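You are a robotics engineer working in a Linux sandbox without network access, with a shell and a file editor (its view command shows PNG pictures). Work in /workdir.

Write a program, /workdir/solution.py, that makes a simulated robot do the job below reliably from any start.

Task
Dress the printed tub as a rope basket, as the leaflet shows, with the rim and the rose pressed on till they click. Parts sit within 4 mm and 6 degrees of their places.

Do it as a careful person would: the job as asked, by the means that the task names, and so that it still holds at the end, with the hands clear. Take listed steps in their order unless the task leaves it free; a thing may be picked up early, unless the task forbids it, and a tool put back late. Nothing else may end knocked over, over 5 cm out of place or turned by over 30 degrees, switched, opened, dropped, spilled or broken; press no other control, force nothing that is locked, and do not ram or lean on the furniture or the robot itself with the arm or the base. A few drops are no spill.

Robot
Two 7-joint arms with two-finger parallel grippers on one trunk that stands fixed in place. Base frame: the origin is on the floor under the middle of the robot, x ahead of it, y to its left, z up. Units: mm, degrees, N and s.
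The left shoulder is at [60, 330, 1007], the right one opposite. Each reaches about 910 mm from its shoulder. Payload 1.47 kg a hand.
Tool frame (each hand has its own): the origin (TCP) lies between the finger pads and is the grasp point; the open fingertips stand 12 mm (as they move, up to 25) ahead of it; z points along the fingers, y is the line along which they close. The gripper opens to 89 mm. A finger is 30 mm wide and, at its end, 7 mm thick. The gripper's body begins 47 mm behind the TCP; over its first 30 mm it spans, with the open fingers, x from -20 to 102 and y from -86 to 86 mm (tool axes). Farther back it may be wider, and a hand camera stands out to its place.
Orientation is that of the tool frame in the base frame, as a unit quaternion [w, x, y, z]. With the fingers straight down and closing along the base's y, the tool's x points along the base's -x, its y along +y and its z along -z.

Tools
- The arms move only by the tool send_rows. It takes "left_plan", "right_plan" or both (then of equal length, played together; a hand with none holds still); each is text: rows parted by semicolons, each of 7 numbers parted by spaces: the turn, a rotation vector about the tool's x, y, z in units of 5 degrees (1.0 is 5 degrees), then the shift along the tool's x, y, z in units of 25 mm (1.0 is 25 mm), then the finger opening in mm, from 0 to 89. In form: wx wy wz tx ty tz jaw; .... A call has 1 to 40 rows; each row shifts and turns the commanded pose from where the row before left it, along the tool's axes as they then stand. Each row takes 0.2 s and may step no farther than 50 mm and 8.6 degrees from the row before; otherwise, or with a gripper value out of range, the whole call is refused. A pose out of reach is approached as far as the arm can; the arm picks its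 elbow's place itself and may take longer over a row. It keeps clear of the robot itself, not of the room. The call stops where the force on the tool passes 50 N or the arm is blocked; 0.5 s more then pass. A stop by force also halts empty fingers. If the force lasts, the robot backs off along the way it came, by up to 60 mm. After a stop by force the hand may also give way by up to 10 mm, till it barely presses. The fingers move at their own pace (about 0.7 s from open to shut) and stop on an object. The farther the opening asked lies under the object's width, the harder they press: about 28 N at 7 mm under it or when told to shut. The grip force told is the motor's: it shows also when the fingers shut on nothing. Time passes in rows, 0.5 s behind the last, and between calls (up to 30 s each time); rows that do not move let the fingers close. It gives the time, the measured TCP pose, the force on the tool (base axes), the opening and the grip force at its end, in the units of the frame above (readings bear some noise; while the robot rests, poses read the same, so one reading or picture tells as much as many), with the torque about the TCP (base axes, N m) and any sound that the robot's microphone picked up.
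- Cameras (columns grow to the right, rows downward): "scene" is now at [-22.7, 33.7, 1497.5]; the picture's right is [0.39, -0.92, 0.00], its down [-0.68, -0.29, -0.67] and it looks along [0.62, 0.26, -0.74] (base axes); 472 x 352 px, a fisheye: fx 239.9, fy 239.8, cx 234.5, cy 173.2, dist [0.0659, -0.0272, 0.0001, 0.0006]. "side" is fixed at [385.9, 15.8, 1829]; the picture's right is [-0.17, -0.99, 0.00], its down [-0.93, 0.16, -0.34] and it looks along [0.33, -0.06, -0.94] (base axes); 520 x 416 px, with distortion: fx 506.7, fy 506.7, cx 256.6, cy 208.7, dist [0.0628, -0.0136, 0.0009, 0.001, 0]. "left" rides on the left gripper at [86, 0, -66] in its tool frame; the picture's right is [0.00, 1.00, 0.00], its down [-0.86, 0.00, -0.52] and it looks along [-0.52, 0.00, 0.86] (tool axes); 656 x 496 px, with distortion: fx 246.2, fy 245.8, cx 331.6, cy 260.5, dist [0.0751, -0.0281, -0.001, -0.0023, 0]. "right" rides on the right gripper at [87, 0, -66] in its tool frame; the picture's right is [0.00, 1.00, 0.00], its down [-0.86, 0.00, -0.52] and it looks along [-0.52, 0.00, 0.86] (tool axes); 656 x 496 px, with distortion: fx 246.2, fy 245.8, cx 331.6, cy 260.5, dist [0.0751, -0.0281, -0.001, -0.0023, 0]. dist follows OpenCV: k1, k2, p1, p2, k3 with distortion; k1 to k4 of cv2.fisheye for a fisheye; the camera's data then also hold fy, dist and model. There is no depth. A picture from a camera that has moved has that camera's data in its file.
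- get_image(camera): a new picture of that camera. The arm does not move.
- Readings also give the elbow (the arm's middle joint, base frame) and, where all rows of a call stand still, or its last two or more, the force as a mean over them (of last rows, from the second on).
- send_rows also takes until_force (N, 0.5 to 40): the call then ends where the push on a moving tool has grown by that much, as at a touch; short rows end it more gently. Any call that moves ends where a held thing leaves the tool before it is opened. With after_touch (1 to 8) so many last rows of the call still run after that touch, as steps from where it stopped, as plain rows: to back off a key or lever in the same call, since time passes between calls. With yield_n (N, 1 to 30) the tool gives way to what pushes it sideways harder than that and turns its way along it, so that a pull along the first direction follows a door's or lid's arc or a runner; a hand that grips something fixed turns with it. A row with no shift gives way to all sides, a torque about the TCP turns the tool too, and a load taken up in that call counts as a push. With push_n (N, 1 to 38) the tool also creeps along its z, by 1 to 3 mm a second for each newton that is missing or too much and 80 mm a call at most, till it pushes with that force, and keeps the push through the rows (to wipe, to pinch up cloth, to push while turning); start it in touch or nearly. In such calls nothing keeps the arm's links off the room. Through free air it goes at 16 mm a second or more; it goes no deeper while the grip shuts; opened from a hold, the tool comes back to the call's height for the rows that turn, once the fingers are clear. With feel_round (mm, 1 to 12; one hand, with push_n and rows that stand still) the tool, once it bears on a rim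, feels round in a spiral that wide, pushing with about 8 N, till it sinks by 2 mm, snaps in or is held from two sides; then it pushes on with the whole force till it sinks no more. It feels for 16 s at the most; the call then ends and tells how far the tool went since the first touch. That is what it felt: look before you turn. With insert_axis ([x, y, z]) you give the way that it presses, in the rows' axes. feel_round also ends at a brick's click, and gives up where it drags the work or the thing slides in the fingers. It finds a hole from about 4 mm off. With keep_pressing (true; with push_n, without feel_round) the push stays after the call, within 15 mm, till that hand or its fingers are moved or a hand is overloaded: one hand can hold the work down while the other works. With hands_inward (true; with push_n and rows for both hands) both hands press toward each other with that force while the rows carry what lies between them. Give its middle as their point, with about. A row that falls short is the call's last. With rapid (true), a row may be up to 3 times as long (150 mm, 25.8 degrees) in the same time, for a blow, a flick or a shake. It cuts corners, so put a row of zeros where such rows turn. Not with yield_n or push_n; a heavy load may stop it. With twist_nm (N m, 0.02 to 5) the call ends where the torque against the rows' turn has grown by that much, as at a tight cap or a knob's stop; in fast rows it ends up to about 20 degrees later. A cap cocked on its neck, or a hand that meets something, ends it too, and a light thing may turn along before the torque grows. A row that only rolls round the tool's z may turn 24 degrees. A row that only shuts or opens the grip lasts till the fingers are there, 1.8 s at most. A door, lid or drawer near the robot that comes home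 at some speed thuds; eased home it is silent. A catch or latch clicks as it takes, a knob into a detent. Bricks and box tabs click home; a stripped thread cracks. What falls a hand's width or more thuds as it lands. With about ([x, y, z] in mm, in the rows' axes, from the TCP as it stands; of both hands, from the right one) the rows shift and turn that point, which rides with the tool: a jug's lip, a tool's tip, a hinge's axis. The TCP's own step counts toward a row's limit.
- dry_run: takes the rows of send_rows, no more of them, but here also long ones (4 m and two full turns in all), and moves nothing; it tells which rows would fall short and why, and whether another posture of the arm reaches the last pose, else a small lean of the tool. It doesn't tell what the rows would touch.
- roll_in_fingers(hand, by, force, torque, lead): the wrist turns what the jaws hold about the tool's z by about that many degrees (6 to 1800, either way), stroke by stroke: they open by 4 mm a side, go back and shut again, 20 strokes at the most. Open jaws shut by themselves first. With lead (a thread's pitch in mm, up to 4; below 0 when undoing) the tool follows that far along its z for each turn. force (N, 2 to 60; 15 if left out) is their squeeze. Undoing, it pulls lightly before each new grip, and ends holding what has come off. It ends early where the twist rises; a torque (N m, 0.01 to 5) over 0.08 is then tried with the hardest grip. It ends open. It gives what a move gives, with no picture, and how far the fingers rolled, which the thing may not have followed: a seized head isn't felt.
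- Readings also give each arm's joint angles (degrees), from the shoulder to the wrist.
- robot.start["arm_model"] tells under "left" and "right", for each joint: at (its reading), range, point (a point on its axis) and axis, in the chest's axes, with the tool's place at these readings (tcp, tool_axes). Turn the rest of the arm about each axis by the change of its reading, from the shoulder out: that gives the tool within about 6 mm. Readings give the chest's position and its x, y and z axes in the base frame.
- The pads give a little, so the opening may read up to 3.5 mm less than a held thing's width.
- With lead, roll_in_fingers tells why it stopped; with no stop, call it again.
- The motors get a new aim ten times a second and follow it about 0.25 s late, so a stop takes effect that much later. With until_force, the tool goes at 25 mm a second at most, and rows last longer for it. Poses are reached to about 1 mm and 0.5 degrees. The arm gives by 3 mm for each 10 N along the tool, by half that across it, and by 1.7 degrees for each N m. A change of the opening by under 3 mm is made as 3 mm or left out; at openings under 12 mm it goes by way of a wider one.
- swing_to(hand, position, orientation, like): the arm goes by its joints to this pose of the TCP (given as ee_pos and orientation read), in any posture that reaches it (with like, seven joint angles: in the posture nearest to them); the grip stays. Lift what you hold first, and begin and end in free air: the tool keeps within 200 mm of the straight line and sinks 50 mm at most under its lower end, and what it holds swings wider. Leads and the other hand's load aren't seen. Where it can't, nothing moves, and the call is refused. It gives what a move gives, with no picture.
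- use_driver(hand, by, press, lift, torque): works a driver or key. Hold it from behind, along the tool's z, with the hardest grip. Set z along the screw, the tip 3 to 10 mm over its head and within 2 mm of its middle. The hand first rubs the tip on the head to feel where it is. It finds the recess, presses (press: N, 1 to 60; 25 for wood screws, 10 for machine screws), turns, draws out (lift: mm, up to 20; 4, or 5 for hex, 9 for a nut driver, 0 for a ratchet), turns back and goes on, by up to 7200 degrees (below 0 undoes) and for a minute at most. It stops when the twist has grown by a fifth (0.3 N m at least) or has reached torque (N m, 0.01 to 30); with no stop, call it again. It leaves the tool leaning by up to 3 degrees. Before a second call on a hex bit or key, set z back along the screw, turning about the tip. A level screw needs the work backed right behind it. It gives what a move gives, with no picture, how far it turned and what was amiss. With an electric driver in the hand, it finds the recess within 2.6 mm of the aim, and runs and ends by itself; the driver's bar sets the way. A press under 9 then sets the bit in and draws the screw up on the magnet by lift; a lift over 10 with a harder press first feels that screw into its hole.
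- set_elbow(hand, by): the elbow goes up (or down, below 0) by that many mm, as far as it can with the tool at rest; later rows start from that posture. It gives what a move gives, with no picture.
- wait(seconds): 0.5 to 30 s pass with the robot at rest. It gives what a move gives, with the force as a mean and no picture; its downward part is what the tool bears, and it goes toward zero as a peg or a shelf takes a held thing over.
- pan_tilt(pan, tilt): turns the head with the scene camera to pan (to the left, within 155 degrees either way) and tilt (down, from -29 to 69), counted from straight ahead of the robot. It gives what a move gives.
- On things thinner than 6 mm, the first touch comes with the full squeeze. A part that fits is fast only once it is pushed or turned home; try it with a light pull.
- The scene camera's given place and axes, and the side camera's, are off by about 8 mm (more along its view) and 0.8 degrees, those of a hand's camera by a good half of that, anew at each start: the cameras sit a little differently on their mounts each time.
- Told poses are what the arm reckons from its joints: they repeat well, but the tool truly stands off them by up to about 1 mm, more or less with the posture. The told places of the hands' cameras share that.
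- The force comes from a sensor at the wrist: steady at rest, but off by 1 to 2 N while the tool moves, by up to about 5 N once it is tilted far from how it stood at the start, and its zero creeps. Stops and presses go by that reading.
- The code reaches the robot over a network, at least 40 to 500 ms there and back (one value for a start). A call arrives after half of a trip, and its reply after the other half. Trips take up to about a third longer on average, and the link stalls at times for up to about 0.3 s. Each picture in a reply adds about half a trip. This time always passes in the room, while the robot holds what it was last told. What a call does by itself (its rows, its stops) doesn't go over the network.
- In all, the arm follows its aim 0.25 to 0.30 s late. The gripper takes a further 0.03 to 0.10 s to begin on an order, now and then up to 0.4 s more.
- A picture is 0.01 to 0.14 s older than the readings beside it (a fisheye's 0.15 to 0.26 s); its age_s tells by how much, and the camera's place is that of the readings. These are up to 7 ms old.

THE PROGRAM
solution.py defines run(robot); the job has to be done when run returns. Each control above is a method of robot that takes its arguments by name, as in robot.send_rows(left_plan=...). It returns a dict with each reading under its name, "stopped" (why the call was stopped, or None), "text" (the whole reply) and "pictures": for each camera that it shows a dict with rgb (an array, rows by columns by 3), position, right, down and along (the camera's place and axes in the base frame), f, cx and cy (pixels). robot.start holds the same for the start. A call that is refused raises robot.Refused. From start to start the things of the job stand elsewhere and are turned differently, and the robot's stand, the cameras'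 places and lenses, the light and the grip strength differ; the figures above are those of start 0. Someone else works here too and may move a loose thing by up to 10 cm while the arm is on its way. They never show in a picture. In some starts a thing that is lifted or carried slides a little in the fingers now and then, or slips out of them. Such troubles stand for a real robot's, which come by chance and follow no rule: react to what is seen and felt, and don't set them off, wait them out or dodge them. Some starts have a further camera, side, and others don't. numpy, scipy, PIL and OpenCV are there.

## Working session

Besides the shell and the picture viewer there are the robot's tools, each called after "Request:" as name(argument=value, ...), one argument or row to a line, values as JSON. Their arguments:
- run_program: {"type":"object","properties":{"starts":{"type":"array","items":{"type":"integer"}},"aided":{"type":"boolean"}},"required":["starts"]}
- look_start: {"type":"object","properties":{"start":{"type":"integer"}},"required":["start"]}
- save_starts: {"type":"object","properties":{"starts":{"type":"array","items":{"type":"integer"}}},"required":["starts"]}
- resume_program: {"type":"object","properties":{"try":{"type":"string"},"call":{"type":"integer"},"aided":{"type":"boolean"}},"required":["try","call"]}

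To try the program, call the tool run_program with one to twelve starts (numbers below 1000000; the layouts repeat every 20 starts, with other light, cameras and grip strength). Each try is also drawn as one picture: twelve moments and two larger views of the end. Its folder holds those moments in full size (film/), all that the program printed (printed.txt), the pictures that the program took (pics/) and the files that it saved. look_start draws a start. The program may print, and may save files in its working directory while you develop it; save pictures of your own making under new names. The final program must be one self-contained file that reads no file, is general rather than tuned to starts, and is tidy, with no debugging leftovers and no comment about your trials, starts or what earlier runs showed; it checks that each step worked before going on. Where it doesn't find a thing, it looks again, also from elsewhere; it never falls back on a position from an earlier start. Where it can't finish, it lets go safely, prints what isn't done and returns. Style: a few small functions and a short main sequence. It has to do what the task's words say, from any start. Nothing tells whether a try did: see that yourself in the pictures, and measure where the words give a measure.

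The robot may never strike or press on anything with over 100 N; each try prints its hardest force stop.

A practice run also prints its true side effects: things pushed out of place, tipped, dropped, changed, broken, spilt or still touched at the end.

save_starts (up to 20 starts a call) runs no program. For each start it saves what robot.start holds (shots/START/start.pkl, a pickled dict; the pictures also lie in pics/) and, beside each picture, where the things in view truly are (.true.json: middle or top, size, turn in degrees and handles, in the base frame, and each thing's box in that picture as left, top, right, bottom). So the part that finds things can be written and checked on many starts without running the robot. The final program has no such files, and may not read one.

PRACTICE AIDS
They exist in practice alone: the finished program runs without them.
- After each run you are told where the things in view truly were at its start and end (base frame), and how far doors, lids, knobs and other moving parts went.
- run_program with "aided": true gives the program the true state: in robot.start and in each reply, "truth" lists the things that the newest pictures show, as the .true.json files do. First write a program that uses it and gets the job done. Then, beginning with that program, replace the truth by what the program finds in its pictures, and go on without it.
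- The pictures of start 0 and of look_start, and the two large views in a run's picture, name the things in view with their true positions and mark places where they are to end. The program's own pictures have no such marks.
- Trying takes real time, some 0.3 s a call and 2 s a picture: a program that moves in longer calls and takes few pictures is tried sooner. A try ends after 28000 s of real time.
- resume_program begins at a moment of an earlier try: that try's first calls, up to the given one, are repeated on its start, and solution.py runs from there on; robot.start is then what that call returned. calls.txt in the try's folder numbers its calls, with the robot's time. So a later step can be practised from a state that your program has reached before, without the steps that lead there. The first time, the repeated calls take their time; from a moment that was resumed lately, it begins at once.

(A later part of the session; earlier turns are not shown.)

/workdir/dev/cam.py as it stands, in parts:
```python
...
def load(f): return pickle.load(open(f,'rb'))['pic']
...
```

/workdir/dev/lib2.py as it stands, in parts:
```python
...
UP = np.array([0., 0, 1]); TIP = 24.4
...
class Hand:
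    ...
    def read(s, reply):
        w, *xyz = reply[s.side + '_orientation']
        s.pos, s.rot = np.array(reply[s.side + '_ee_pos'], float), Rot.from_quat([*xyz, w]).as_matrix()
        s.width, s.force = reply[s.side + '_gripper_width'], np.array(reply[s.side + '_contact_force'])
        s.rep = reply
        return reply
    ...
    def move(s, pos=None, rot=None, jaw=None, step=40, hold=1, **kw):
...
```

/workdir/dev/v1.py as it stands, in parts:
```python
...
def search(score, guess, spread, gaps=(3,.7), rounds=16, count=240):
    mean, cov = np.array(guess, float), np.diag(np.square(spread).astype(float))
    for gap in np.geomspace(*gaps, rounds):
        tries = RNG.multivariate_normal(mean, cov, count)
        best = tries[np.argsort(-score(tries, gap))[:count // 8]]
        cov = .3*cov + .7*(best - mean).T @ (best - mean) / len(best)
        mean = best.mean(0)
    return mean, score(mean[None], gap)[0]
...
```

```bash
cd /workdir; echo ---0; grep -v "after\|nominal" runs/015_start0/printed.txt | cut -c1-210 | head -42; echo ---4; grep -v "nominal" runs/015_start4/printed.txt | sed 's/stopped in row//; s/stops so far: 1//' | cut -c1-200 | head -85
```

```text
---0
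left [17.6, -1.4, -18.8, 118.7, 20.5, 44.2, -11.3] 3.6
right [25.9, -1.5, -27.0, 118.7, 20.2, 44.2, -10.9] 6.9
== braid left 10.3
   look ('braid hoop', [602.0, 190.0, 761.0], -90.0, 0, [749.0, 774.0])
   close ('braid hoop', [602.0, 190.0, 761.0], -90.0, 0, [749.0, 774.0])
   width 8.8
   grip ('braid hoop', [602.0, 190.0, 762.0], -90.0, 0, [749.0, 774.0])
   held ('braid hoop', [631.0, 140.0, 928.0], -89.0, 0, [915.0, 941.0])
   over ('braid hoop', [712.0, 0.0, 926.0], -90.0, 0, [913.0, 939.0])
   near ('braid hoop', [711.0, 0.0, 904.0], -90.0, 0, [891.0, 917.0])
== braid right 13.7
   look ('braid hoop', [752.0, -190.0, 761.0], -90.0, 0, [749.0, 774.0])
   close ('braid hoop', [752.0, -190.0, 761.0], -90.0, 0, [749.0, 774.0])
   width 8.8
   grip ('braid hoop', [751.0, -190.0, 762.0], -90.0, 0, [749.0, 774.0])
   held ('braid hoop', [744.0, -157.0, 928.0], -90.0, 0, [915.0, 940.0])
   over ('braid hoop', [711.0, 0.0, 926.0], -90.0, 0, [913.0, 938.0])
   near ('braid hoop', [713.0, 1.0, 904.0], -89.0, 0, [892.0, 917.0])
   t70.9 right [655.5 -29.5 992.5] err [ 55.5 270.5 -17.5] F [ 0.5  0.  -0.1] w 88.8 ['right hand out of reach, approached as far as the arm can: row 2 (row 2: joint 4 at its end (1 is at the shoul']
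== plait left 43.5
   look ('plait hoop', [602.0, 340.0, 755.0], -90.0, 0, [749.0, 761.0])
   close ('plait hoop', [602.0, 340.0, 755.0], -90.0, 0, [749.0, 761.0])
   width 8.8
   grip ('plait hoop', [601.0, 340.0, 755.0], -90.0, 0, [749.0, 761.0])
   held ('plait hoop', [663.0, 152.0, 921.0], -90.0, 1, [914.0, 928.0])
   t88.6 left [641.9  56.9 943.2] err [-16.1  56.9  -0.2] F [-1.9  6.2  0.3] w 8.8 ['left hand out of reach, approached as far as the arm can: row 5 (row 5: the arm would meet the other arm; shor']
   over ('plait hoop', [697.0, 57.0, 921.0], -90.0, 2, [913.0, 929.0])
   t89.6 left [641.9  56.9 943.1] err [-16.   57.   21.9] F [-1.8  5.7  0.1] w 8.8 ['left hand out of reach, approached as far as the arm can: row 1 (row 1: the arm would meet the other arm; shor']
   near ('plait hoop', [696.0, 57.0, 921.0], -90.0, 1, [913.0, 929.0])
   t91.0 left [641.9  57.7 941.4] err [ 0.   0.8 10.3] F [-0.1  0.   0.1] w 8.8 ['stopped in row 1 (left hand): the force on the tool changed by as much as was asked (hand on the other arm); t']
   t94.1 left [638.7  60.9 979.7] err [ -3.2   3.2 -21.9] F [ -2.9   3.3 -26.5] w 23.9 []
   t95.1 left [638.8  61.1 982.1] err [ 0.1  0.2 -7.9] F [ -4.5   3.8 -28.5] w 23.9 []
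   t98.9 left [ 602.9  298.1 1028.8] err [ 2.9 -1.9 18.8] F [0.  0.1 0. ] w 88.8 []
== pearl right 70.9
   look ('pearl hoop', [752.0, -340.0, 756.0], -90.0, 0, [749.0, 763.0])
   t100.4 right [659.5 -40.5 989.8] err [-37.5 299.5  40.4] F [0.6 0.1 0. ] w 25.6 ['right hand out of reach, approached as far as the arm can: row 1 (row 1: joint 4 at its end (1 is at the shoul']
   t101.2 right [662.2 -47.1 986. ] err [-34.8 292.9 167.6] F [ 0.5  0.  -0.1] w 25.6 ['right hand out of reach, approached as far as the arm can: row 1 (row 1: joint 4 at its end (1 is at the shoul']
   close ('pearl hoop', [752.0, -340.0, 756.0], -90.0, 0, [749.0, 763.0])
   t102.7 right [665.3 -54.1 981.6] err [-31.7 285.9 202.2] F [0.5 0.5 0. ] w 25.6 ['right hand out of reach, approached as far as the arm can: row 2 (row 2: joint 4 at its end (1 is at the shoul']
   width 0.0
   t107.8 right [664.4 -59.7 990.8] err [ 64.4 240.3 -19.2] F [ 0.6  0.1 -0.1] w 88.4 ['right hand out of reach, approached as far as the arm can: row 1 (row 1: joint 4 at its end (1 is at the shoul']
== pearl right 107.8
---4
left [16.1, -1.4, -17.3, 118.6, 20.4, 44.4, -11.1] 3.8
right [22.1, -1.5, -23.2, 118.8, 20.2, 44.0, -10.8] 7.3
== braid left 11.6
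   look ('braid hoop', [602.0, 190.0, 761.0], -90.0, 0, [749.0, 774.0])
   close ('braid hoop', [602.0, 190.0, 761.0], -90.0, 0, [749.0, 774.0])
   width 8.8
   grip ('braid hoop', [601.0, 189.0, 762.0], -90.0, 0, [749.0, 774.0])
   held ('braid hoop', [631.0, 138.0, 927.0], -90.0, 0, [914.0, 939.0])
   over ('braid hoop', [711.0, 0.0, 925.0], -90.0, 0, [913.0, 938.0])
   near ('braid hoop', [712.0, 0.0, 903.0], -90.0, 0, [891.0, 916.0])
   after ('printed tub', [712.0, 0.0, 816.0], -90.0, 0, [749.0, 884.0])
   after ('braid hoop', [712.0, 1.0, 769.0], -90.0, 0, [757.0, 782.0])
   t49.1 left [654.5  30.9 992.7] err [  54.5 -269.1  -17.3] F [ 0.1  0.6 -0.1] w 88.8 ['left hand out of reach, approached as far as the arm can: row 2 (row 2: joint 4 at its end (1 is at the should'
== braid right 15.8
   look ('braid hoop', [752.0, -190.0, 761.0], -90.0, 0, [749.0, 774.0])
   close ('braid hoop', [752.0, -190.0, 761.0], -90.0, 0, [749.0, 774.0])
   width 8.8
   grip ('braid hoop', [752.0, -189.0, 762.0], -89.0, 0, [749.0, 774.0])
   held ('braid hoop', [745.0, -156.0, 927.0], -89.0, 0, [915.0, 940.0])
   t68.8 right [669.4 -56.7 953.3] err [ 12.4 -56.7  -0.1] F [ 2.8 -5.7 -0.7] w 8.8 ['right hand out of reach, approached as far as the arm can: row 5 (row 5: the arm would meet the other arm; sho']
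   over ('braid hoop', [722.0, -56.0, 924.0], -89.0, 2, [910.0, 939.0])
   t70.4 right [669.  -57.1 950.8] err [  9.6 -56.4  19.5] F [ 3.5 -5.3 -2.8] w 8.8 ['right hand out of reach, approached as far as the arm can: row 1 (row 1: the arm would meet the other arm; sho']
   near ('braid hoop', [722.0, -56.0, 923.0], -89.0, 2, [909.0, 938.0])
   t73.0 right [670.2 -56.2 951. ] err [ 1.2  0.9 22.2] F [ 0.8 -1.2 -0.4] w 8.8 [' 4 (right hand): the force on the tool changed by as much as was asked (hand on the other arm); ']
   t77.1 right [671.4 -59.4 974.4] err [  1.3  -3.1 -36.6] F [ 0.2 -1.  -1. ] w 24.0 ['', ' 5 (right hand): the arm was blocked (hand on the other arm); the commanded pose is now the meas']
   after ('printed tub', [712.0, 0.0, 816.0], -90.0, 0, [749.0, 884.0])
   after ('braid hoop', [712.0, 2.0, 769.0], -90.0, 0, [757.0, 782.0])
   t78.8 right [672.  -57.6 984.3] err [ 0.6  1.8 -5.7] F [-2.  -1.6 -8.9] w 24.0 ['']
   t82.9 right [ 597.3 -300.3 1015.1] err [-2.7 -0.3  5.1] F [0.3 0.  0.4] w 88.8 ['']
== plait left 49.1
   look ('plait hoop', [602.0, 340.0, 755.0], -90.0, 0, [749.0, 761.0])
   t85.0 left [ 659.1   34.7 1008.8] err [ 112.1 -305.3   60.4] F [0.4 0.3 0.3] w 25.6 ['left hand out of reach, approached as far as the arm can: row 1 (row 1: joint 4 at its end (1 is at the should'
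   t86.1 left [ 659.1   34.7 1008.8] err [ 112.1 -305.3  190.4] F [0.5 0.2 0.3] w 25.6 ['left hand out of reach, approached as far as the arm can: row 1 (row 1: joint 4 at its end (1 is at the should'
   close ('plait hoop', [602.0, 340.0, 755.0], -90.0, 0, [749.0, 761.0])
   t87.7 left [ 659.1   34.7 1008.9] err [ 112.1 -305.3  230.5] F [0.5 0.2 0.3] w 25.6 ['left hand out of reach, approached as far as the arm can: row 1 (row 1: joint 4 at its end (1 is at the should'
   t89.5 left [ 659.1   34.7 1008.8] err [ 0.   0.  -0.1] F [0.4 0.2 0.3] w 0.0 ['']
   width 0.0
   t90.6 left [ 659.1   34.7 1008.8] err [ 0.   0.  18.8] F [0.5 0.2 0.4] w 40.0 ['left hand out of reach, approached as far as the arm can: row 1 (row 1: joint 4 at its end (1 is at the should', '']
   t91.7 left [ 659.1   34.7 1008.8] err [0. 0. 0.] F [0.5 0.3 0.2] w 40.0 ['']
   t93.3 left [ 659.1   34.7 1008.8] err [  59.1 -265.3   -1.2] F [0.5 0.2 0.3] w 88.8 ['left hand out of reach, approached as far as the arm can: row 1 (row 1: joint 4 at its end (1 is at the should'
== plait left 93.3
   look ('plait hoop', [602.0, 340.0, 755.0], -90.0, 0, [749.0, 761.0])
   t95.5 left [ 659.1   34.7 1008.8] err [ 112.1 -305.3   60.4] F [0.5 0.2 0.2] w 25.6 ['left hand out of reach, approached as far as the arm can: row 1 (row 1: joint 4 at its end (1 is at the should'
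   t96.6 left [ 659.1   34.7 1008.8] err [ 112.1 -305.3  190.4] F [0.5 0.3 0.3] w 25.6 ['left hand out of reach, approached as far as the arm can: row 1 (row 1: joint 4 at its end (1 is at the should'
   close ('plait hoop', [602.0, 340.0, 755.0], -90.0, 0, [749.0, 761.0])
   t98.2 left [ 659.1   34.7 1008.8] err [ 112.1 -305.3  230.4] F [0.5 0.2 0.2] w 25.6 ['left hand out of reach, approached as far as the arm can: row 1 (row 1: joint 4 at its end (1 is at the should'
   t100.0 left [ 659.1   34.7 1008.8] err [0. 0. 0.] F [0.4 0.2 0.3] w 0.0 ['']
   width 0.0
   t101.1 left [ 659.1   34.7 1008.8] err [ 0.   0.  18.8] F [0.5 0.2 0.3] w 40.0 ['left hand out of reach, approached as far as the arm can: row 1 (row 1: joint 4 at its end (1 is at the should', '']
   t102.2 left [ 659.1   34.7 1008.8] err [0. 0. 0.] F [0.5 0.2 0.2] w 40.0 ['']
   t103.8 left [ 659.1   34.7 1008.8] err [  59.1 -265.3   -1.2] F [0.5 0.3 0.3] w 88.8 ['left hand out of reach, approached as far as the arm can: row 1 (row 1: joint 4 at its end (1 is at the should
== plait left 103.8
   look ('plait hoop', [602.0, 340.0, 755.0], -90.0, 0, [749.0, 761.0])
   t106.0 left [ 659.1   34.7 1008.8] err [ 112.1 -305.3   60.4] F [0.5 0.3 0.3] w 25.6 ['left hand out of reach, approached as far as the arm can: row 1 (row 1: joint 4 at its end (1 is at the should
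   t107.0 left [ 659.1   34.7 1008.8] err [ 112.1 -305.3  190.4] F [0.5 0.3 0.2] w 25.6 ['left hand out of reach, approached as far as the arm can: row 1 (row 1: joint 4 at its end (1 is at the should
   close ('plait hoop', [602.0, 340.0, 755.0], -90.0, 0, [749.0, 761.0])
   t108.6 left [ 659.1   34.7 1008.8] err [ 112.1 -305.3  230.4] F [0.5 0.3 0.2] w 25.6 ['left hand out of reach, approached as far as the arm can: row 1 (row 1: joint 4 at its end (1 is at the should
   t110.5 left [ 659.1   34.7 1008.8] err [0. 0. 0.] F [0.5 0.3 0.3] w 0.0 ['']
   width 0.0
   t112.1 left [ 659.1   34.7 1008.8] err [ 0.   0.  18.8] F [0.4 0.2 0.3] w 40.0 ['left hand out of reach, approached as far as the arm can: row 1 (row 1: joint 4 at its end (1 is at the should', '']
   t113.2 left [ 659.1   34.7 1008.8] err [0. 0. 0.] F [0.4 0.3 0.3] w 40.0 ['']
   t114.9 left [ 659.1   34.7 1008.8] err [  59.1 -265.3   -1.2] F [0.4 0.3 0.3] w 88.4 ['left hand out of reach, approached as far as the arm can: row 1 (row 1: joint 4 at its end (1 is at the should
== pearl right 82.9
   look ('pearl hoop', [752.0, -340.0, 756.0], -90.0, 0, [749.0, 763.0])
   t119.2 right [ 697.2 -339.6  948.5] err [ 0.2  0.4 -0.9] F [ 0.1 -0.1  0.1] w 25.6 ['']
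   t121.3 right [ 697.2 -339.5  818.8] err [0.2 0.5 0.4] F [0.2 0.1 0.1] w 25.6 ['']
   close ('pearl hoop', [752.0, -340.0, 756.0], -90.0, 0, [749.0, 763.0])
   t124.7 right [ 697.2 -339.8  779.3] err [ 0.2  0.2 -0.1] F [ 0.  -0.1  0.1] w 25.6 ['']
   t126.5 right [ 697.3 -339.8  779.4] err [0.1 0.  0.1] F [ 0.  -0.2  0.1] w 8.8 ['']
   width 8.8
   grip ('pearl hoop', [752.0, -340.0, 756.0], -89.0, 0, [749.0, 763.0])
   t128.5 right [ 696.6 -340.7  824.5] err [-0.4 -0.7  0.1] F [-0.1  0.  -0.1] w 8.8 ['']
   t131.2 right [ 675.9 -158.9  824.8] err [0.2 0.  0.4] F [ 0.2 -0.2  0.1] w 8.8 ['']
   t133.3 right [ 675.4 -157.9  944.6] err [-0.3  1.   0.2] F [0.1 0.  0.2] w 8.8 ['']
   held ('pearl hoop', [729.0, -158.0, 921.0], -89.0, 0, [914.0, 928.0])
   t135.7 right [664.2 -60.9 944.4] err [  7.2 -60.9   0. ] F [ 0.1 -0.2 -0.1] w 8.8 ['right hand out of reach, approached as far as the arm can: row 5 (row 5: the arm would meet the other arm; sho', 
   over ('pearl hoop', [718.0, -61.0, 921.0], -89.0, 1, [913.0, 928.0])
   t137.3 right [664.1 -60.9 944.3] err [  5.9 -61.   21.9] F [ 0.1 -0.3 -0.1] w 8.8 ['right hand out of reach, approached as far as the arm can: row 1 (row 1: the arm would meet the other arm; sho', 
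   near ('pearl hoop', [718.0, -61.0, 921.0], -89.0, 1, [913.0, 928.0])
   t140.2 right [664.4 -60.6 930.8] err [ 0.3  0.3 -0.5] F [-0.2 -0.1  0.1] w 8.8 ['']
   t141.9 right [664.4 -60.6 931. ] err [0.  0.  0.2] F [0.  0.  0.3] w 24.0 ['']
   t143.8 right [663.9 -61.  986.1] err [-0.5 -0.4 -4.9] F [ -0.3  -0.8 -11.8] w 24.0 ['']
   after ('printed tub', [712.0, 0.0, 816.0], -90.0, 0, [749.0, 884.0])
   after ('braid hoop', [712.0, 2.0, 769.0], -90.0, 0, [757.0, 782.0])
   t145.4 right [664.6 -61.1 988.3] err [ 0.7 -0.1 -1.7] F [ -1.5  -0.7 -14. ] w 24.0 ['']
```

View /workdir/runs/015_start4/film.png

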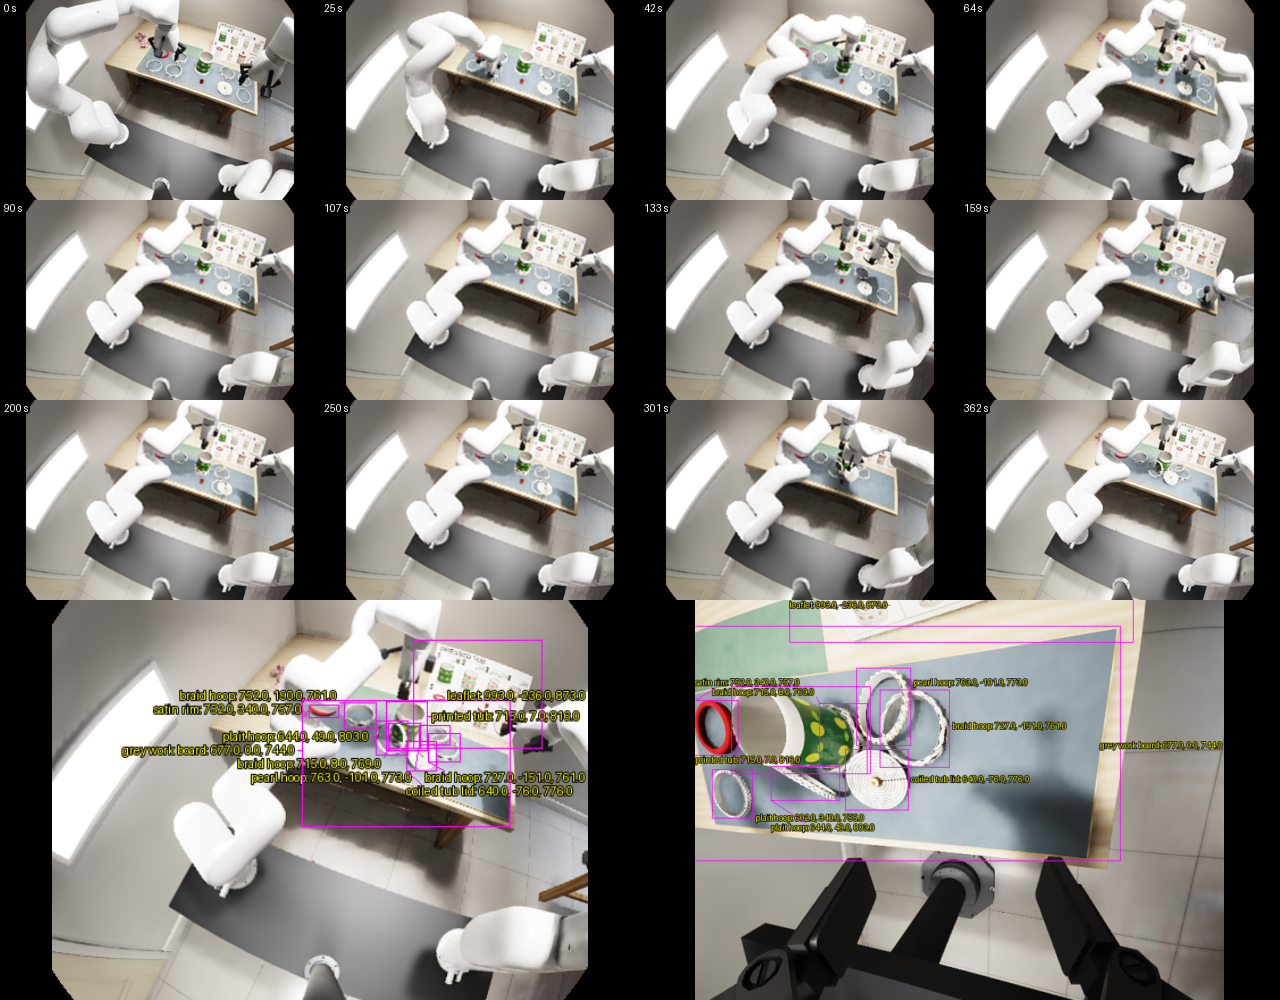

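```bash
cd /workdir; for s in 1 5 6 7; do echo "--- $s"; python3 - <<E
import re
L=open('runs/015_start$s/printed.txt').read().split('\n')
last=None
for i,l in enumerate(L):
    if l.startswith('=='): print(l); look=None
    m=re.search(r"(look|close|grip|held|over|near) \('([a-z ]+)', \[(.*?)\], (.*?), (\d+)",l)
    if m:
        c=[float(v) for v in m[3].split(',')]
        if m[1]=='look': look=c
        if m[1]=='close' and max(abs(a-b) for a,b in zip(c,look))>2: print('    MOVED',look,c)
        if m[1] in('held','over'):
            n=[float(v) for v in re.findall(r'-?[\d.]+',L[i+1])]
            if abs(c[0]-n[0])>1.9 or abs(c[1]-n[1])>1.9 or int(m[5])>1 or abs(float(m[4])+90)>2: print('   ',m[1],'off',[round(a-b,1) for a,b in zip(c,n)],'yaw',m[4],'tilt',m[5])
    if 'printed tub' in l: 
        t=re.search(r'\[(.*?)\]',l)[1]
        if t!=last: print('    tub',t)
        last=t
    if any(k in l for k in('reach','left the','thud','None','TILT')): print(l[:200])
E
done
```

```text
--- 1
== braid left 10.4
   t37.0 left [656.7  -0.5 909.5] err [ 0.  -0.2  0.2] F [ 0.1 -0.2  0.1] w 23.9 ['heard: thud']
    tub 712.0, 0.0, 816.0
== braid right 13.8
== plait left 43.6
== pearl right 73.1
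    tub 713.0, 0.0, 816.0
== plait right 133.1
== braid left 102.9
== rim left 194.3
== lid right 164.7
== rose right 279.0
    tub 714.0, 0.0, 816.0
--- 5
== braid left 9.9
   t35.9 left [658.    0.9 909.7] err [0. 0. 0.] F [0.4 0.1 0. ] w 23.9 ['heard: thud']
    tub 712.0, 0.0, 816.0
== braid right 13.2
== plait left 42.4
== pearl right 71.3
== plait right 130.7
   t147.7 right [627.2 -91.  943. ] err [-29.8 -91.   -0.4] F [ 0.   0.  -0.2] w 0.0 ['heard: thud', 'stopped in row 3 (right hand): the held thing left the tool; the commanded pose is now the measure
== plait right 153.5
TILTED
    held off [-0.6, 0.6, 10.1] yaw -96.0 tilt 5
    over off [-1.1, 1.3, 9.5] yaw -96.0 tilt 5
== braid left 101.1
    held off [-2.3, -0.1, 6.7] yaw -90.0 tilt 5
    over off [-2.2, 0.5, 6.0] yaw -90.0 tilt 5
== rim left 210.5
   t223.2 left [685.6 215.9 824.2] err [ 6.9 57.  -0.2] F [ 0.3 -0.5  0.3] w 0.0 ['stopped in row 6 (left hand): the held thing left the tool; the commanded pose is now the measured one']
== rim left 229.6
== lid right 181.3
== rose right 311.9
    tub 713.0, 0.0, 816.0
--- 6
== braid left 11.3
   t42.0 left [657.3  -1.9 910.2] err [0.  0.1 0. ] F [ 0.  -0.2  0.2] w 24.0 ['heard: thud']
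    tub 712.0, 0.0, 816.0
== braid right 15.3
    MOVED [752.0, -190.0, 761.0] [763.0, -130.0, 761.0]
    MOVED [752.0, -190.0, 761.0] [763.0, -130.0, 761.0]
== plait left 49.2
    over off [-1.1, -1.0, 7.3] yaw -87.0 tilt 0
== pearl right 84.7
== plait right 153.6
== braid left 119.0
    over off [-1.0, -0.9, 12.2] yaw -87.0 tilt 1
== rim left 221.7
    tub 713.0, -1.0, 816.0
== lid right 188.0
   t295.6 right [ 626.1 -138.2  836.1] err [0.  0.8 0.4] F [-0.2  0.2  0. ] w 0.0 ['stopped in row 4 (right hand): the held thing left the tool; the commanded pose is now the measured one']
== lid right 305.2
== rose right 344.2
--- 7
== braid left 10.7
    tub 713.0, 0.0, 816.0
== braid right 14.1
   t56.9 right [ 690.  -156.5  932.1] err [ -0.2   0.2 -21.3] F [0.3 0.  1.2] w 0.0 ['heard: thud', 'stopped in row 5 (right hand): the held thing left the tool; the commanded pose is now the measured
== braid right 62.7
    held off [-0.7, 1.5, 12.9] yaw -93.0 tilt 0
    over off [-1.1, 1.3, 12.0] yaw -93.0 tilt 0
== plait left 43.5
    tub 721.0, 0.0, 816.0
== pearl right 92.0
   t135.4 right [ 680.8 -160.1  826.1] err [ 0.3 -0.8  1.7] F [ 0.4 -0.3  0. ] w 0.0 ['stopped in row 9 (right hand): the held thing left the tool; the commanded pose is now the measured one']
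== pearl right 141.9
   t166.6 right [665.8  -1.  973.7] err [ -1.2   0.  -16.3] F [ 0.2 -0.2  0.2] w 23.9 ['right hand out of reach, approached as far as the arm can: row 1 (row 1: the arm is stretched; short by 16.0 m']
== plait right 170.4
   t196.9 right [665.2  -0.2 968.8] err [  0.    0.  -21.2] F [ 0.8 -0.3  0. ] w 23.9 ['right hand out of reach, approached as far as the arm can: row 1 (row 1: the arm is stretched; short by 22.0 m']
== braid left 122.0
    held off [-0.7, 1.0, 13.0] yaw -93.0 tilt 1
    over off [-1.3, 0.8, 12.8] yaw -93.0 tilt 0
    tub 722.0, 0.0, 816.0
   t226.3 left [665.6   0.4 968.9] err [  0.    0.  -21.1] F [-0.1 -0.4  0.1] w 23.7 ['left hand out of reach, approached as far as the arm can: row 1 (row 1: the arm is stretched; short by 22.0 mm']
== rim left 230.2
   t254.4 left [671.1   0.3 961.1] err [ -0.4   0.3 -10.6] F [-0.3 -0.1 -0.1] w 28.1 ['left hand out of reach, approached as far as the arm can: row 3 (row 3: the arm is stretched; short by 10.0 mm']
    tub 722.0, -1.0, 816.0
== lid right 200.8
    tub 723.0, -1.0, 816.0
   t310.1 right [683.7 -81.9 995. ] err [ 83.7 218.1 -15. ] F [ 0.6 -0.5  0.2] w 88.9 ['right hand out of reach, approached as far as the arm can: row 8 (row 8: the arm is stretched; short by 5.0 mm']
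== rose right 310.1
    tub 723.0, 0.0, 816.0
   t344.9 right [688.5 -66.6 998.1] err [ 88.5 233.4 -11.9] F [ 0.7 -0.4  0.2] w 88.9 ['right hand out of reach, approached as far as the arm can: row 7 (row 7: the arm is stretched; short by 10.0 m']
```

```bash
cd /workdir; grep -B3 -A12 "held thing left" runs/015_start7/printed.txt | grep -v nominal | cut -c1-150 | head -34; grep -n "printed" runs/015_start7/printed.txt | head -4; for s in 5 6; do grep -A5 "held thing left" runs/015_start$s/printed.txt | cut -c1-150; done; python3 - <<'E'
import pickle,glob
for f in sorted(glob.glob('/workdir/runs/015_start7/*.pkl'))[8:30]:
    d=pickle.load(open(f,'rb')); print(f.split('/')[-1],[t['centre'] for t in d['truth'] if 'printed' in t['name']],d['pose'][0])
E
```

```text
   close ('braid hoop', [752.0, -190.0, 761.0], -90.0, 0, [749.0, 774.0])
   width 8.8
   grip ('braid hoop', [751.0, -191.0, 762.0], -90.0, 0, [749.0, 774.0])
   t56.9 right [ 690.  -156.5  932.1] err [ -0.2   0.2 -21.3] F [0.3 0.  1.2] w 0.0 ['heard: thud', 'stopped in row 5 (right hand): the held thing lef
== braid right 62.7
   look ('braid hoop', [743.0, -155.0, 761.0], -94.0, 0, [749.0, 774.0])
   close ('braid hoop', [743.0, -155.0, 761.0], -94.0, 0, [749.0, 774.0])
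   width 8.8
   grip ('braid hoop', [742.0, -154.0, 762.0], -93.0, 0, [749.0, 774.0])
   held ('braid hoop', [743.0, -153.0, 927.0], -93.0, 0, [914.0, 939.0])
   over ('braid hoop', [711.0, 2.0, 925.0], -93.0, 0, [913.0, 938.0])
   near ('braid hoop', [713.0, -1.0, 904.0], -93.0, 0, [892.0, 917.0])
   after ('printed tub', [713.0, 0.0, 816.0], -90.0, 0, [749.0, 884.0])
   after ('braid hoop', [713.0, 0.0, 769.0], -92.0, 0, [757.0, 782.0])
--
   close ('pearl hoop', [752.0, -340.0, 756.0], -90.0, 0, [749.0, 763.0])
   width 8.8
   grip ('pearl hoop', [751.0, -340.0, 756.0], -90.0, 0, [749.0, 763.0])
   t135.4 right [ 680.8 -160.1  826.1] err [ 0.3 -0.8  1.7] F [ 0.4 -0.3  0. ] w 0.0 ['stopped in row 9 (right hand): the held thing left the tool; th
== pearl right 141.9
   look ('pearl hoop', [737.0, -186.0, 756.0], -88.0, 0, [749.0, 763.0])
   close ('pearl hoop', [737.0, -186.0, 756.0], -88.0, 0, [749.0, 763.0])
   width 8.8
   grip ('pearl hoop', [735.0, -186.0, 756.0], -89.0, 0, [749.0, 763.0])
   held ('pearl hoop', [734.0, -161.0, 921.0], -89.0, 1, [913.0, 929.0])
   over ('pearl hoop', [719.0, 1.0, 921.0], -88.0, 0, [914.0, 928.0])
   near ('pearl hoop', [721.0, -1.0, 899.0], -88.0, 0, [892.0, 907.0])
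   after ('printed tub', [721.0, 0.0, 816.0], -90.0, 0, [749.0, 884.0])
   after ('braid hoop', [721.0, 0.0, 769.0], -92.0, 0, [757.0, 782.0])
13:   after ('printed tub', [713.0, 0.0, 816.0], -90.0, 0, [749.0, 884.0])
31:   after ('printed tub', [713.0, 0.0, 816.0], -90.0, 0, [749.0, 884.0])
44:   after ('printed tub', [721.0, 0.0, 816.0], -90.0, 0, [749.0, 884.0])
64:   after ('printed tub', [721.0, 0.0, 816.0], -90.0, 0, [749.0, 884.0])
   t147.7 right [627.2 -91.  943. ] err [-29.8 -91.   -0.4] F [ 0.   0.  -0.2] w 0.0 ['heard: thud', 'stopped in row 3 (right hand): the held thing le
== plait right 153.5
   look ('plait hoop', [671.0, -121.0, 762.0], -96.0, 7, [746.0, 778.0])
   close ('plait hoop', [671.0, -121.0, 762.0], -96.0, 7, [746.0, 778.0])
TILTED
   width 8.7
--
   t223.2 left [685.6 215.9 824.2] err [ 6.9 57.  -0.2] F [ 0.3 -0.5  0.3] w 0.0 ['stopped in row 6 (left hand): the held thing left the tool; the com
== rim left 229.6
   look ('satin rim', [732.0, 267.0, 757.0], -92.0, 0, [749.0, 765.0])
   close ('satin rim', [732.0, 267.0, 757.0], -92.0, 0, [749.0, 765.0])
   width 13.3
   grip ('satin rim', [731.0, 267.0, 757.0], -92.0, 0, [749.0, 766.0])
   t295.6 right [ 626.1 -138.2  836.1] err [0.  0.8 0.4] F [-0.2  0.2  0. ] w 0.0 ['stopped in row 4 (right hand): the held thing left the tool; the c
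== lid right 305.2
   look ('coiled tub lid', [630.0, -144.0, 765.0], -90.0, 0, [749.0, 781.0])
   close ('coiled tub lid', [630.0, -144.0, 765.0], -90.0, 0, [749.0, 781.0])
   width 17.6
   grip ('coiled tub lid', [630.0, -144.0, 765.0], -90.0, 0, [749.0, 782.0])
00322_l_braid_near.pkl [[712.0, 0.0, 816.0]] [6.579e+02 3.000e-01 9.315e+02]
00386_l_braid_after.pkl [[713.0, 0.0, 816.0]] [6.574e+02 6.000e-01 9.695e+02]
00435_l_plait_look.pkl [[713.0, 0.0, 816.0]] [ 600.   299.1 1010.9]
00491_r_braid_close.pkl [[713.0, 0.0, 816.0]] [ 696.1 -189.7  818.7]
00530_r_braid_grip.pkl [[713.0, 0.0, 816.0]] [ 697.3 -190.7  788.8]
00627_r_braid_look.pkl [[713.0, 0.0, 816.0]] [ 599.7 -300.2 1010.9]
00682_r_braid_close.pkl [[713.0, 0.0, 816.0]] [ 688.  -154.8  817.7]
00724_r_braid_grip.pkl [[713.0, 0.0, 816.0]] [ 688.5 -154.9  788.3]
00765_r_braid_held.pkl [[713.0, 0.0, 816.0]] [ 688.7 -154.5  953.5]
00791_r_braid_over.pkl [[713.0, 0.0, 816.0]] [6.571e+02 7.000e-01 9.524e+02]
00806_r_braid_near.pkl [[713.0, 0.0, 816.0]] [659.6  -1.8 930.8]
00870_r_braid_after.pkl [[713.0, 0.0, 816.0]] [659.6  -1.7 969.7]
00920_r_pearl_look.pkl [[721.0, 0.0, 816.0]] [ 600.6 -299.2 1011.8]
00975_l_plait_close.pkl [[713.0, 0.0, 816.0]] [546.2 339.9 818.1]
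01021_l_plait_grip.pkl [[713.0, 0.0, 816.0]] [547.  339.9 779. ]
01077_l_plait_held.pkl [[713.0, 0.0, 816.0]] [609.2 152.4 943.9]
01102_l_plait_over.pkl [[713.0, 0.0, 816.0]] [ 6.577e+02 -4.000e-01  9.422e+02]
01117_l_plait_near.pkl [[713.0, 0.0, 816.0]] [ 6.596e+02 -1.000e-01  9.202e+02]
01171_l_plait_after.pkl [[721.0, 0.0, 816.0]] [6.592e+02 3.000e-01 9.682e+02]
01220_l_braid_look.pkl [[721.0, 0.0, 816.0]] [ 601.1  299.1 1011.4]
01275_r_pearl_close.pkl [[721.0, 0.0, 816.0]] [ 697.  -339.3  818.8]
01318_r_pearl_grip.pkl [[721.0, 0.0, 816.0]] [ 697.3 -340.1  779.5]
```

```bash
cd /workdir; cat > dev/zoom.py <<'E'
import sys,pickle,cv2,numpy as np
out,cols,s=sys.argv[1],int(sys.argv[2]),float(sys.argv[3]); x0,y0,x1,y1=map(int,sys.argv[4].split(','))
ims=[]
for f in sys.argv[5:]:
    d=pickle.load(open(f,'rb')); im=d['pic']['rgb'][::-1,::-1,::-1]
    if d.get('side')=='right' and 'rose' not in f and 'lid' not in f: im=im[:,::-1]
    im=cv2.resize((255*(im[y0:y1,x0:x1]/255.)**.7).astype(np.uint8),None,fx=s,fy=s,interpolation=cv2.INTER_CUBIC)
    cv2.putText(im,'/'.join(f.split('/')[-2:])[:-4],(5,15),0,.5,(0,255,255),1); ims.append(im)
while len(ims)%cols: ims.append(ims[0]*0)
cv2.imwrite(out,np.vstack([np.hstack(ims[i:i+cols]) for i in range(0,len(ims),cols)]))
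E
cd runs; python3 ../dev/zoom.py ../v/a.png 3 2 40,70,360,370 $(ls 015_start1/*braid_over.pkl) 015_start5/*l_plait_over.pkl 015_start6/*pearl_over.pkl 015_start7/*rim_over.pkl; python3 ../dev/zoom.py ../v/b.png 4 3 250,110,400,310 015_start[1567]/*rose_close.pkl 015_start[1567]/*rose_over.pkl
```

```text
(no output)
```

View /workdir/v/a.png

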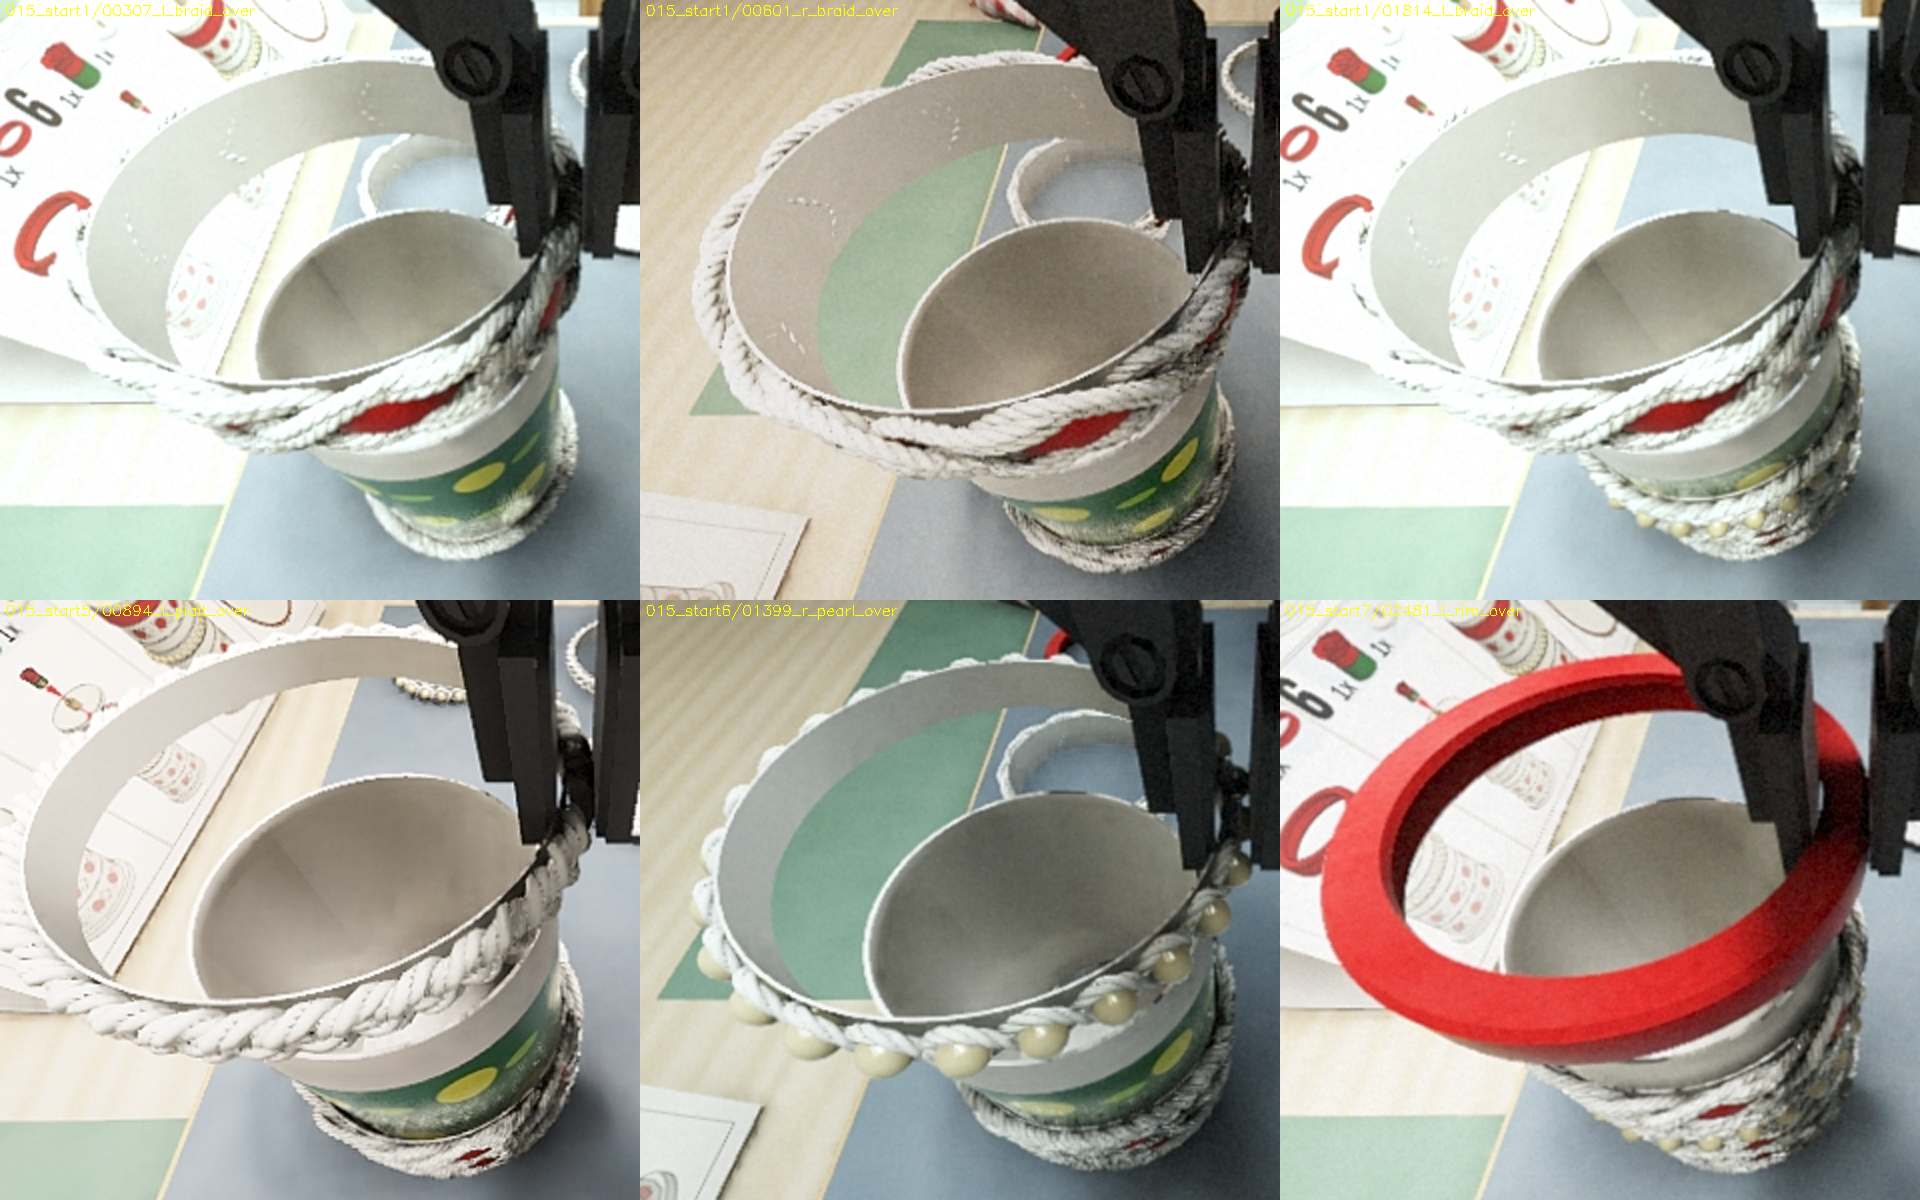

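View /workdir/v/b.png

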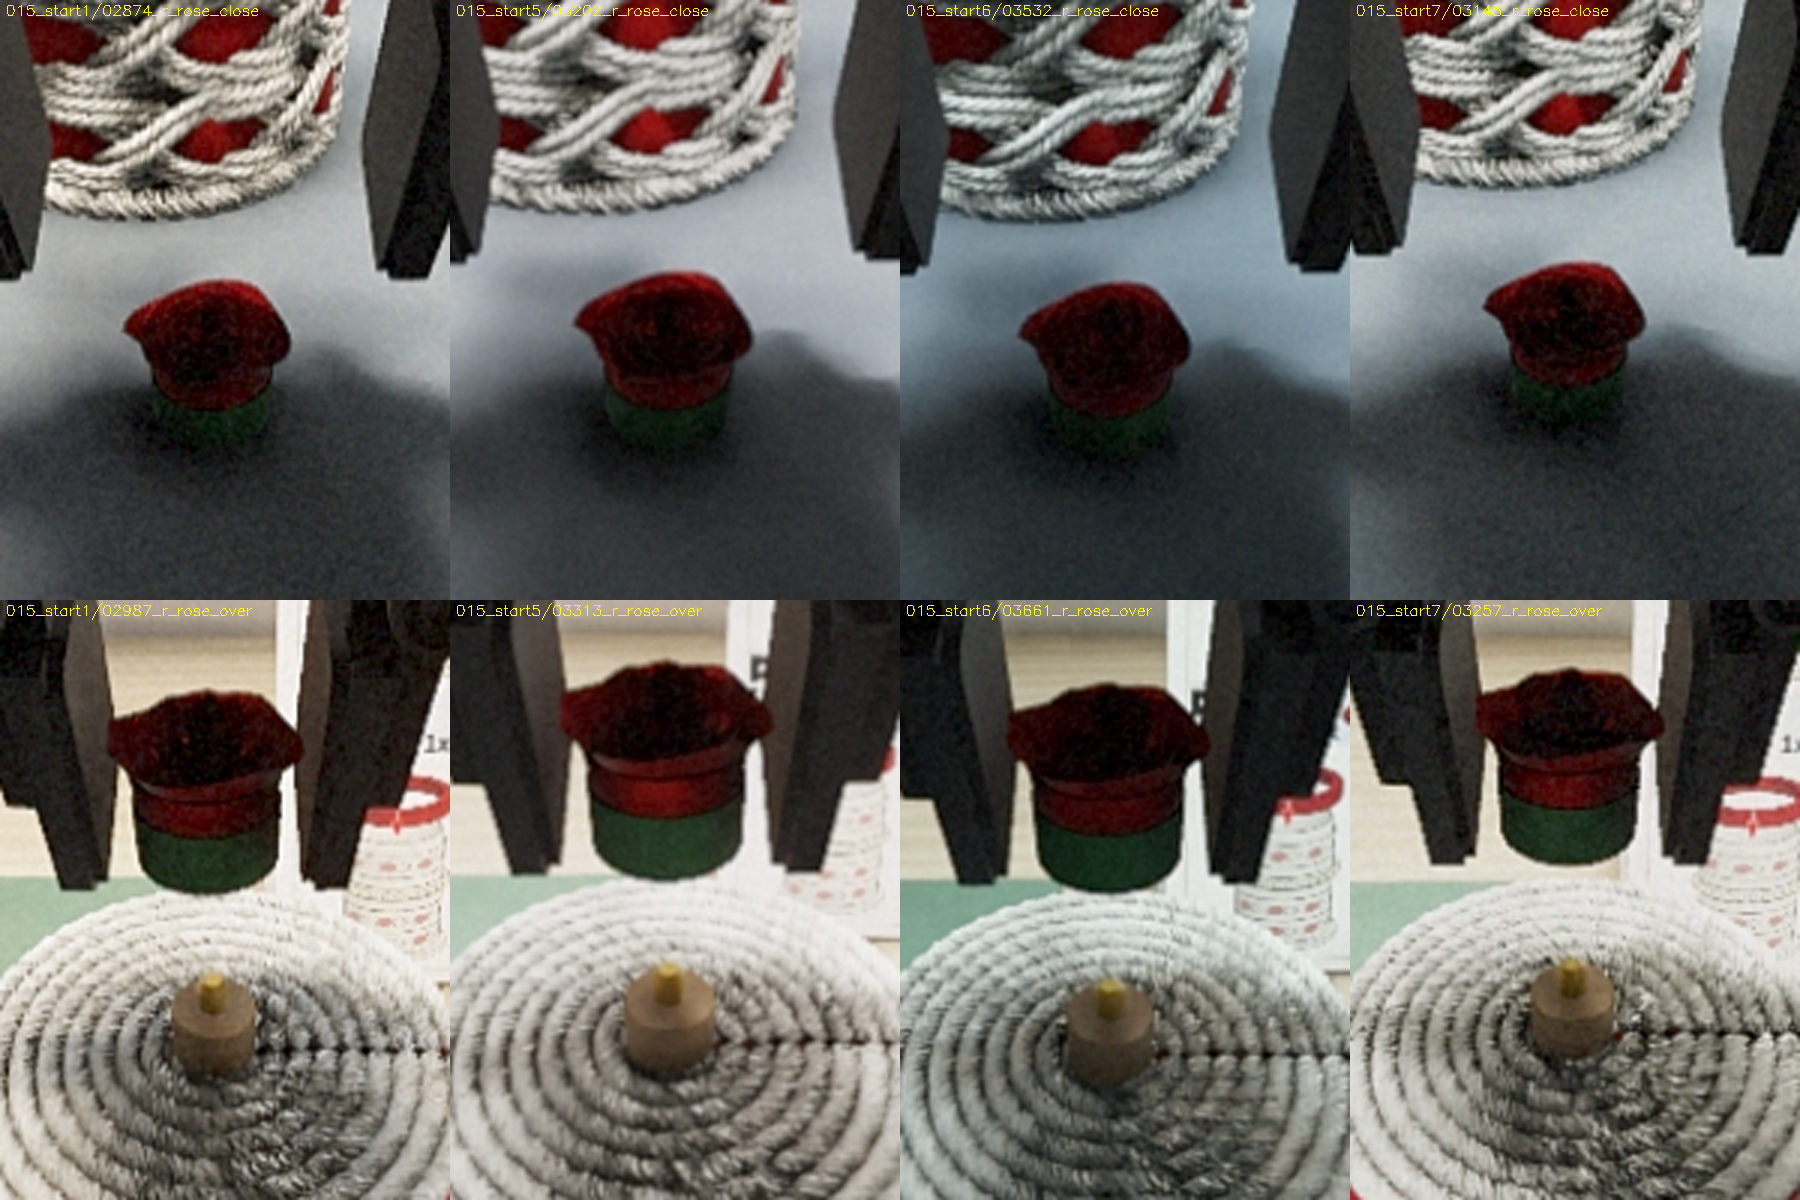

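```bash
cd /workdir; grep -n "get_image" runs/014_start3/calls.txt | awk '{print $0}' | cut -c1-60 | awk 'NR<12 || NR>45' | tr '\n' ';'; echo; sed -n 1,3p runs/014_start3/calls.txt | cut -c1-200
cat > dev/e9.py <<'E'
def run(robot):
    h = Hand(robot, 'right' if robot.start['right_gripper_width'] < 80 else 'left'); h.jaw = 0
    R = h.rot.copy(); z0 = h.pos[2]
    def rel():
        T = robot.get_image(camera=h.side)['truth']
        part = max(T, key=lambda t: t['centre'][2] if 'leaf' not in t['name'] else 0)
        base = [t for t in T if ('lid' if 'rose' in part['name'] else 'printed') in t['name']][0]
        return part, base, np.subtract(part['centre'], base['centre']) * [1, 1, 0]
    for off in [(0, 0), (2, 0), (-2, 0), (0, 2), (0, -2), (3, 0), (-3, 0), (0, 3), (0,-3), (4, 0), (-4, 0), (0, 4), (0, -4), (0, 5.5), (0,-5.5)]:
        part, base, d = rel()
        h.move((h.pos - d + [*off, 0]) * [1, 1, 0] + z0 * UP, R, hold=2)
        p = h.pos.copy()
        rep = h.robot.send_rows(**{h.side + '_plan': '; '.join(['0 0 0 %f %f %f 0' % tuple(-2 * UP @ h.rot / 25)] * 16)}, until_force=4); h.read(rep)
        part, b2, d2 = rel()
        print(part['name'], off, 'sank %.1f' % (z0 - h.pos[2]), 'F', h.force, 'T', rep[h.side + '_wrist_torque'], 'rel', d2[:2], 'tilt', part['tilt'], b2['tilt'], 'base moved', np.subtract(b2['centre'], base['centre']), base['centre'][:2], h.width)
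        h.move(p, R, step=10, hold=1)
        if h.width < 3: break
E
cat dev/lib2.py dev/e9.py > solution.py
```

```text
4:4 9.5 s get_image;7:7 13.6 s get_image;9:9 15.8 s get_image;12:12 22.1 s get_image;15:15 26.9 s get_image;19:19 32.6 s get_image;21:21 35.6 s get_image;23:23 37.7 s get_image;27:27 45.0 s get_image;30:30 50.6 s get_image;33:33 56.9 s get_image;138:138 230.0 s get_image;141:141 235.0 s get_image;145:145 241.4 s get_image;147:147 244.5 s get_image;149:149 246.5 s get_image;153:153 252.5 s get_image;155:155 254.7 s get_image;169:169 281.6 s get_image;172:172 287.8 s get_image;175:175 296.9 s get_image;178:178 301.6 s get_image;182:182 307.1 s get_image;184:184 310.1 s get_image;186:186 312.2 s get_image;190:190 319.4 s get_image;193:193 327.7 s get_image;196:196 336.8 s get_image;199:199 342.0 s get_image;203:203 347.3 s get_image;205:205 350.1 s get_image;207:207 352.2 s get_image;220:220 373.1 s get_image;223:223 381.5 s get_image;
1 3.8 s swing_to
2 7.4 s swing_to
3 9.2 s send_rows
```

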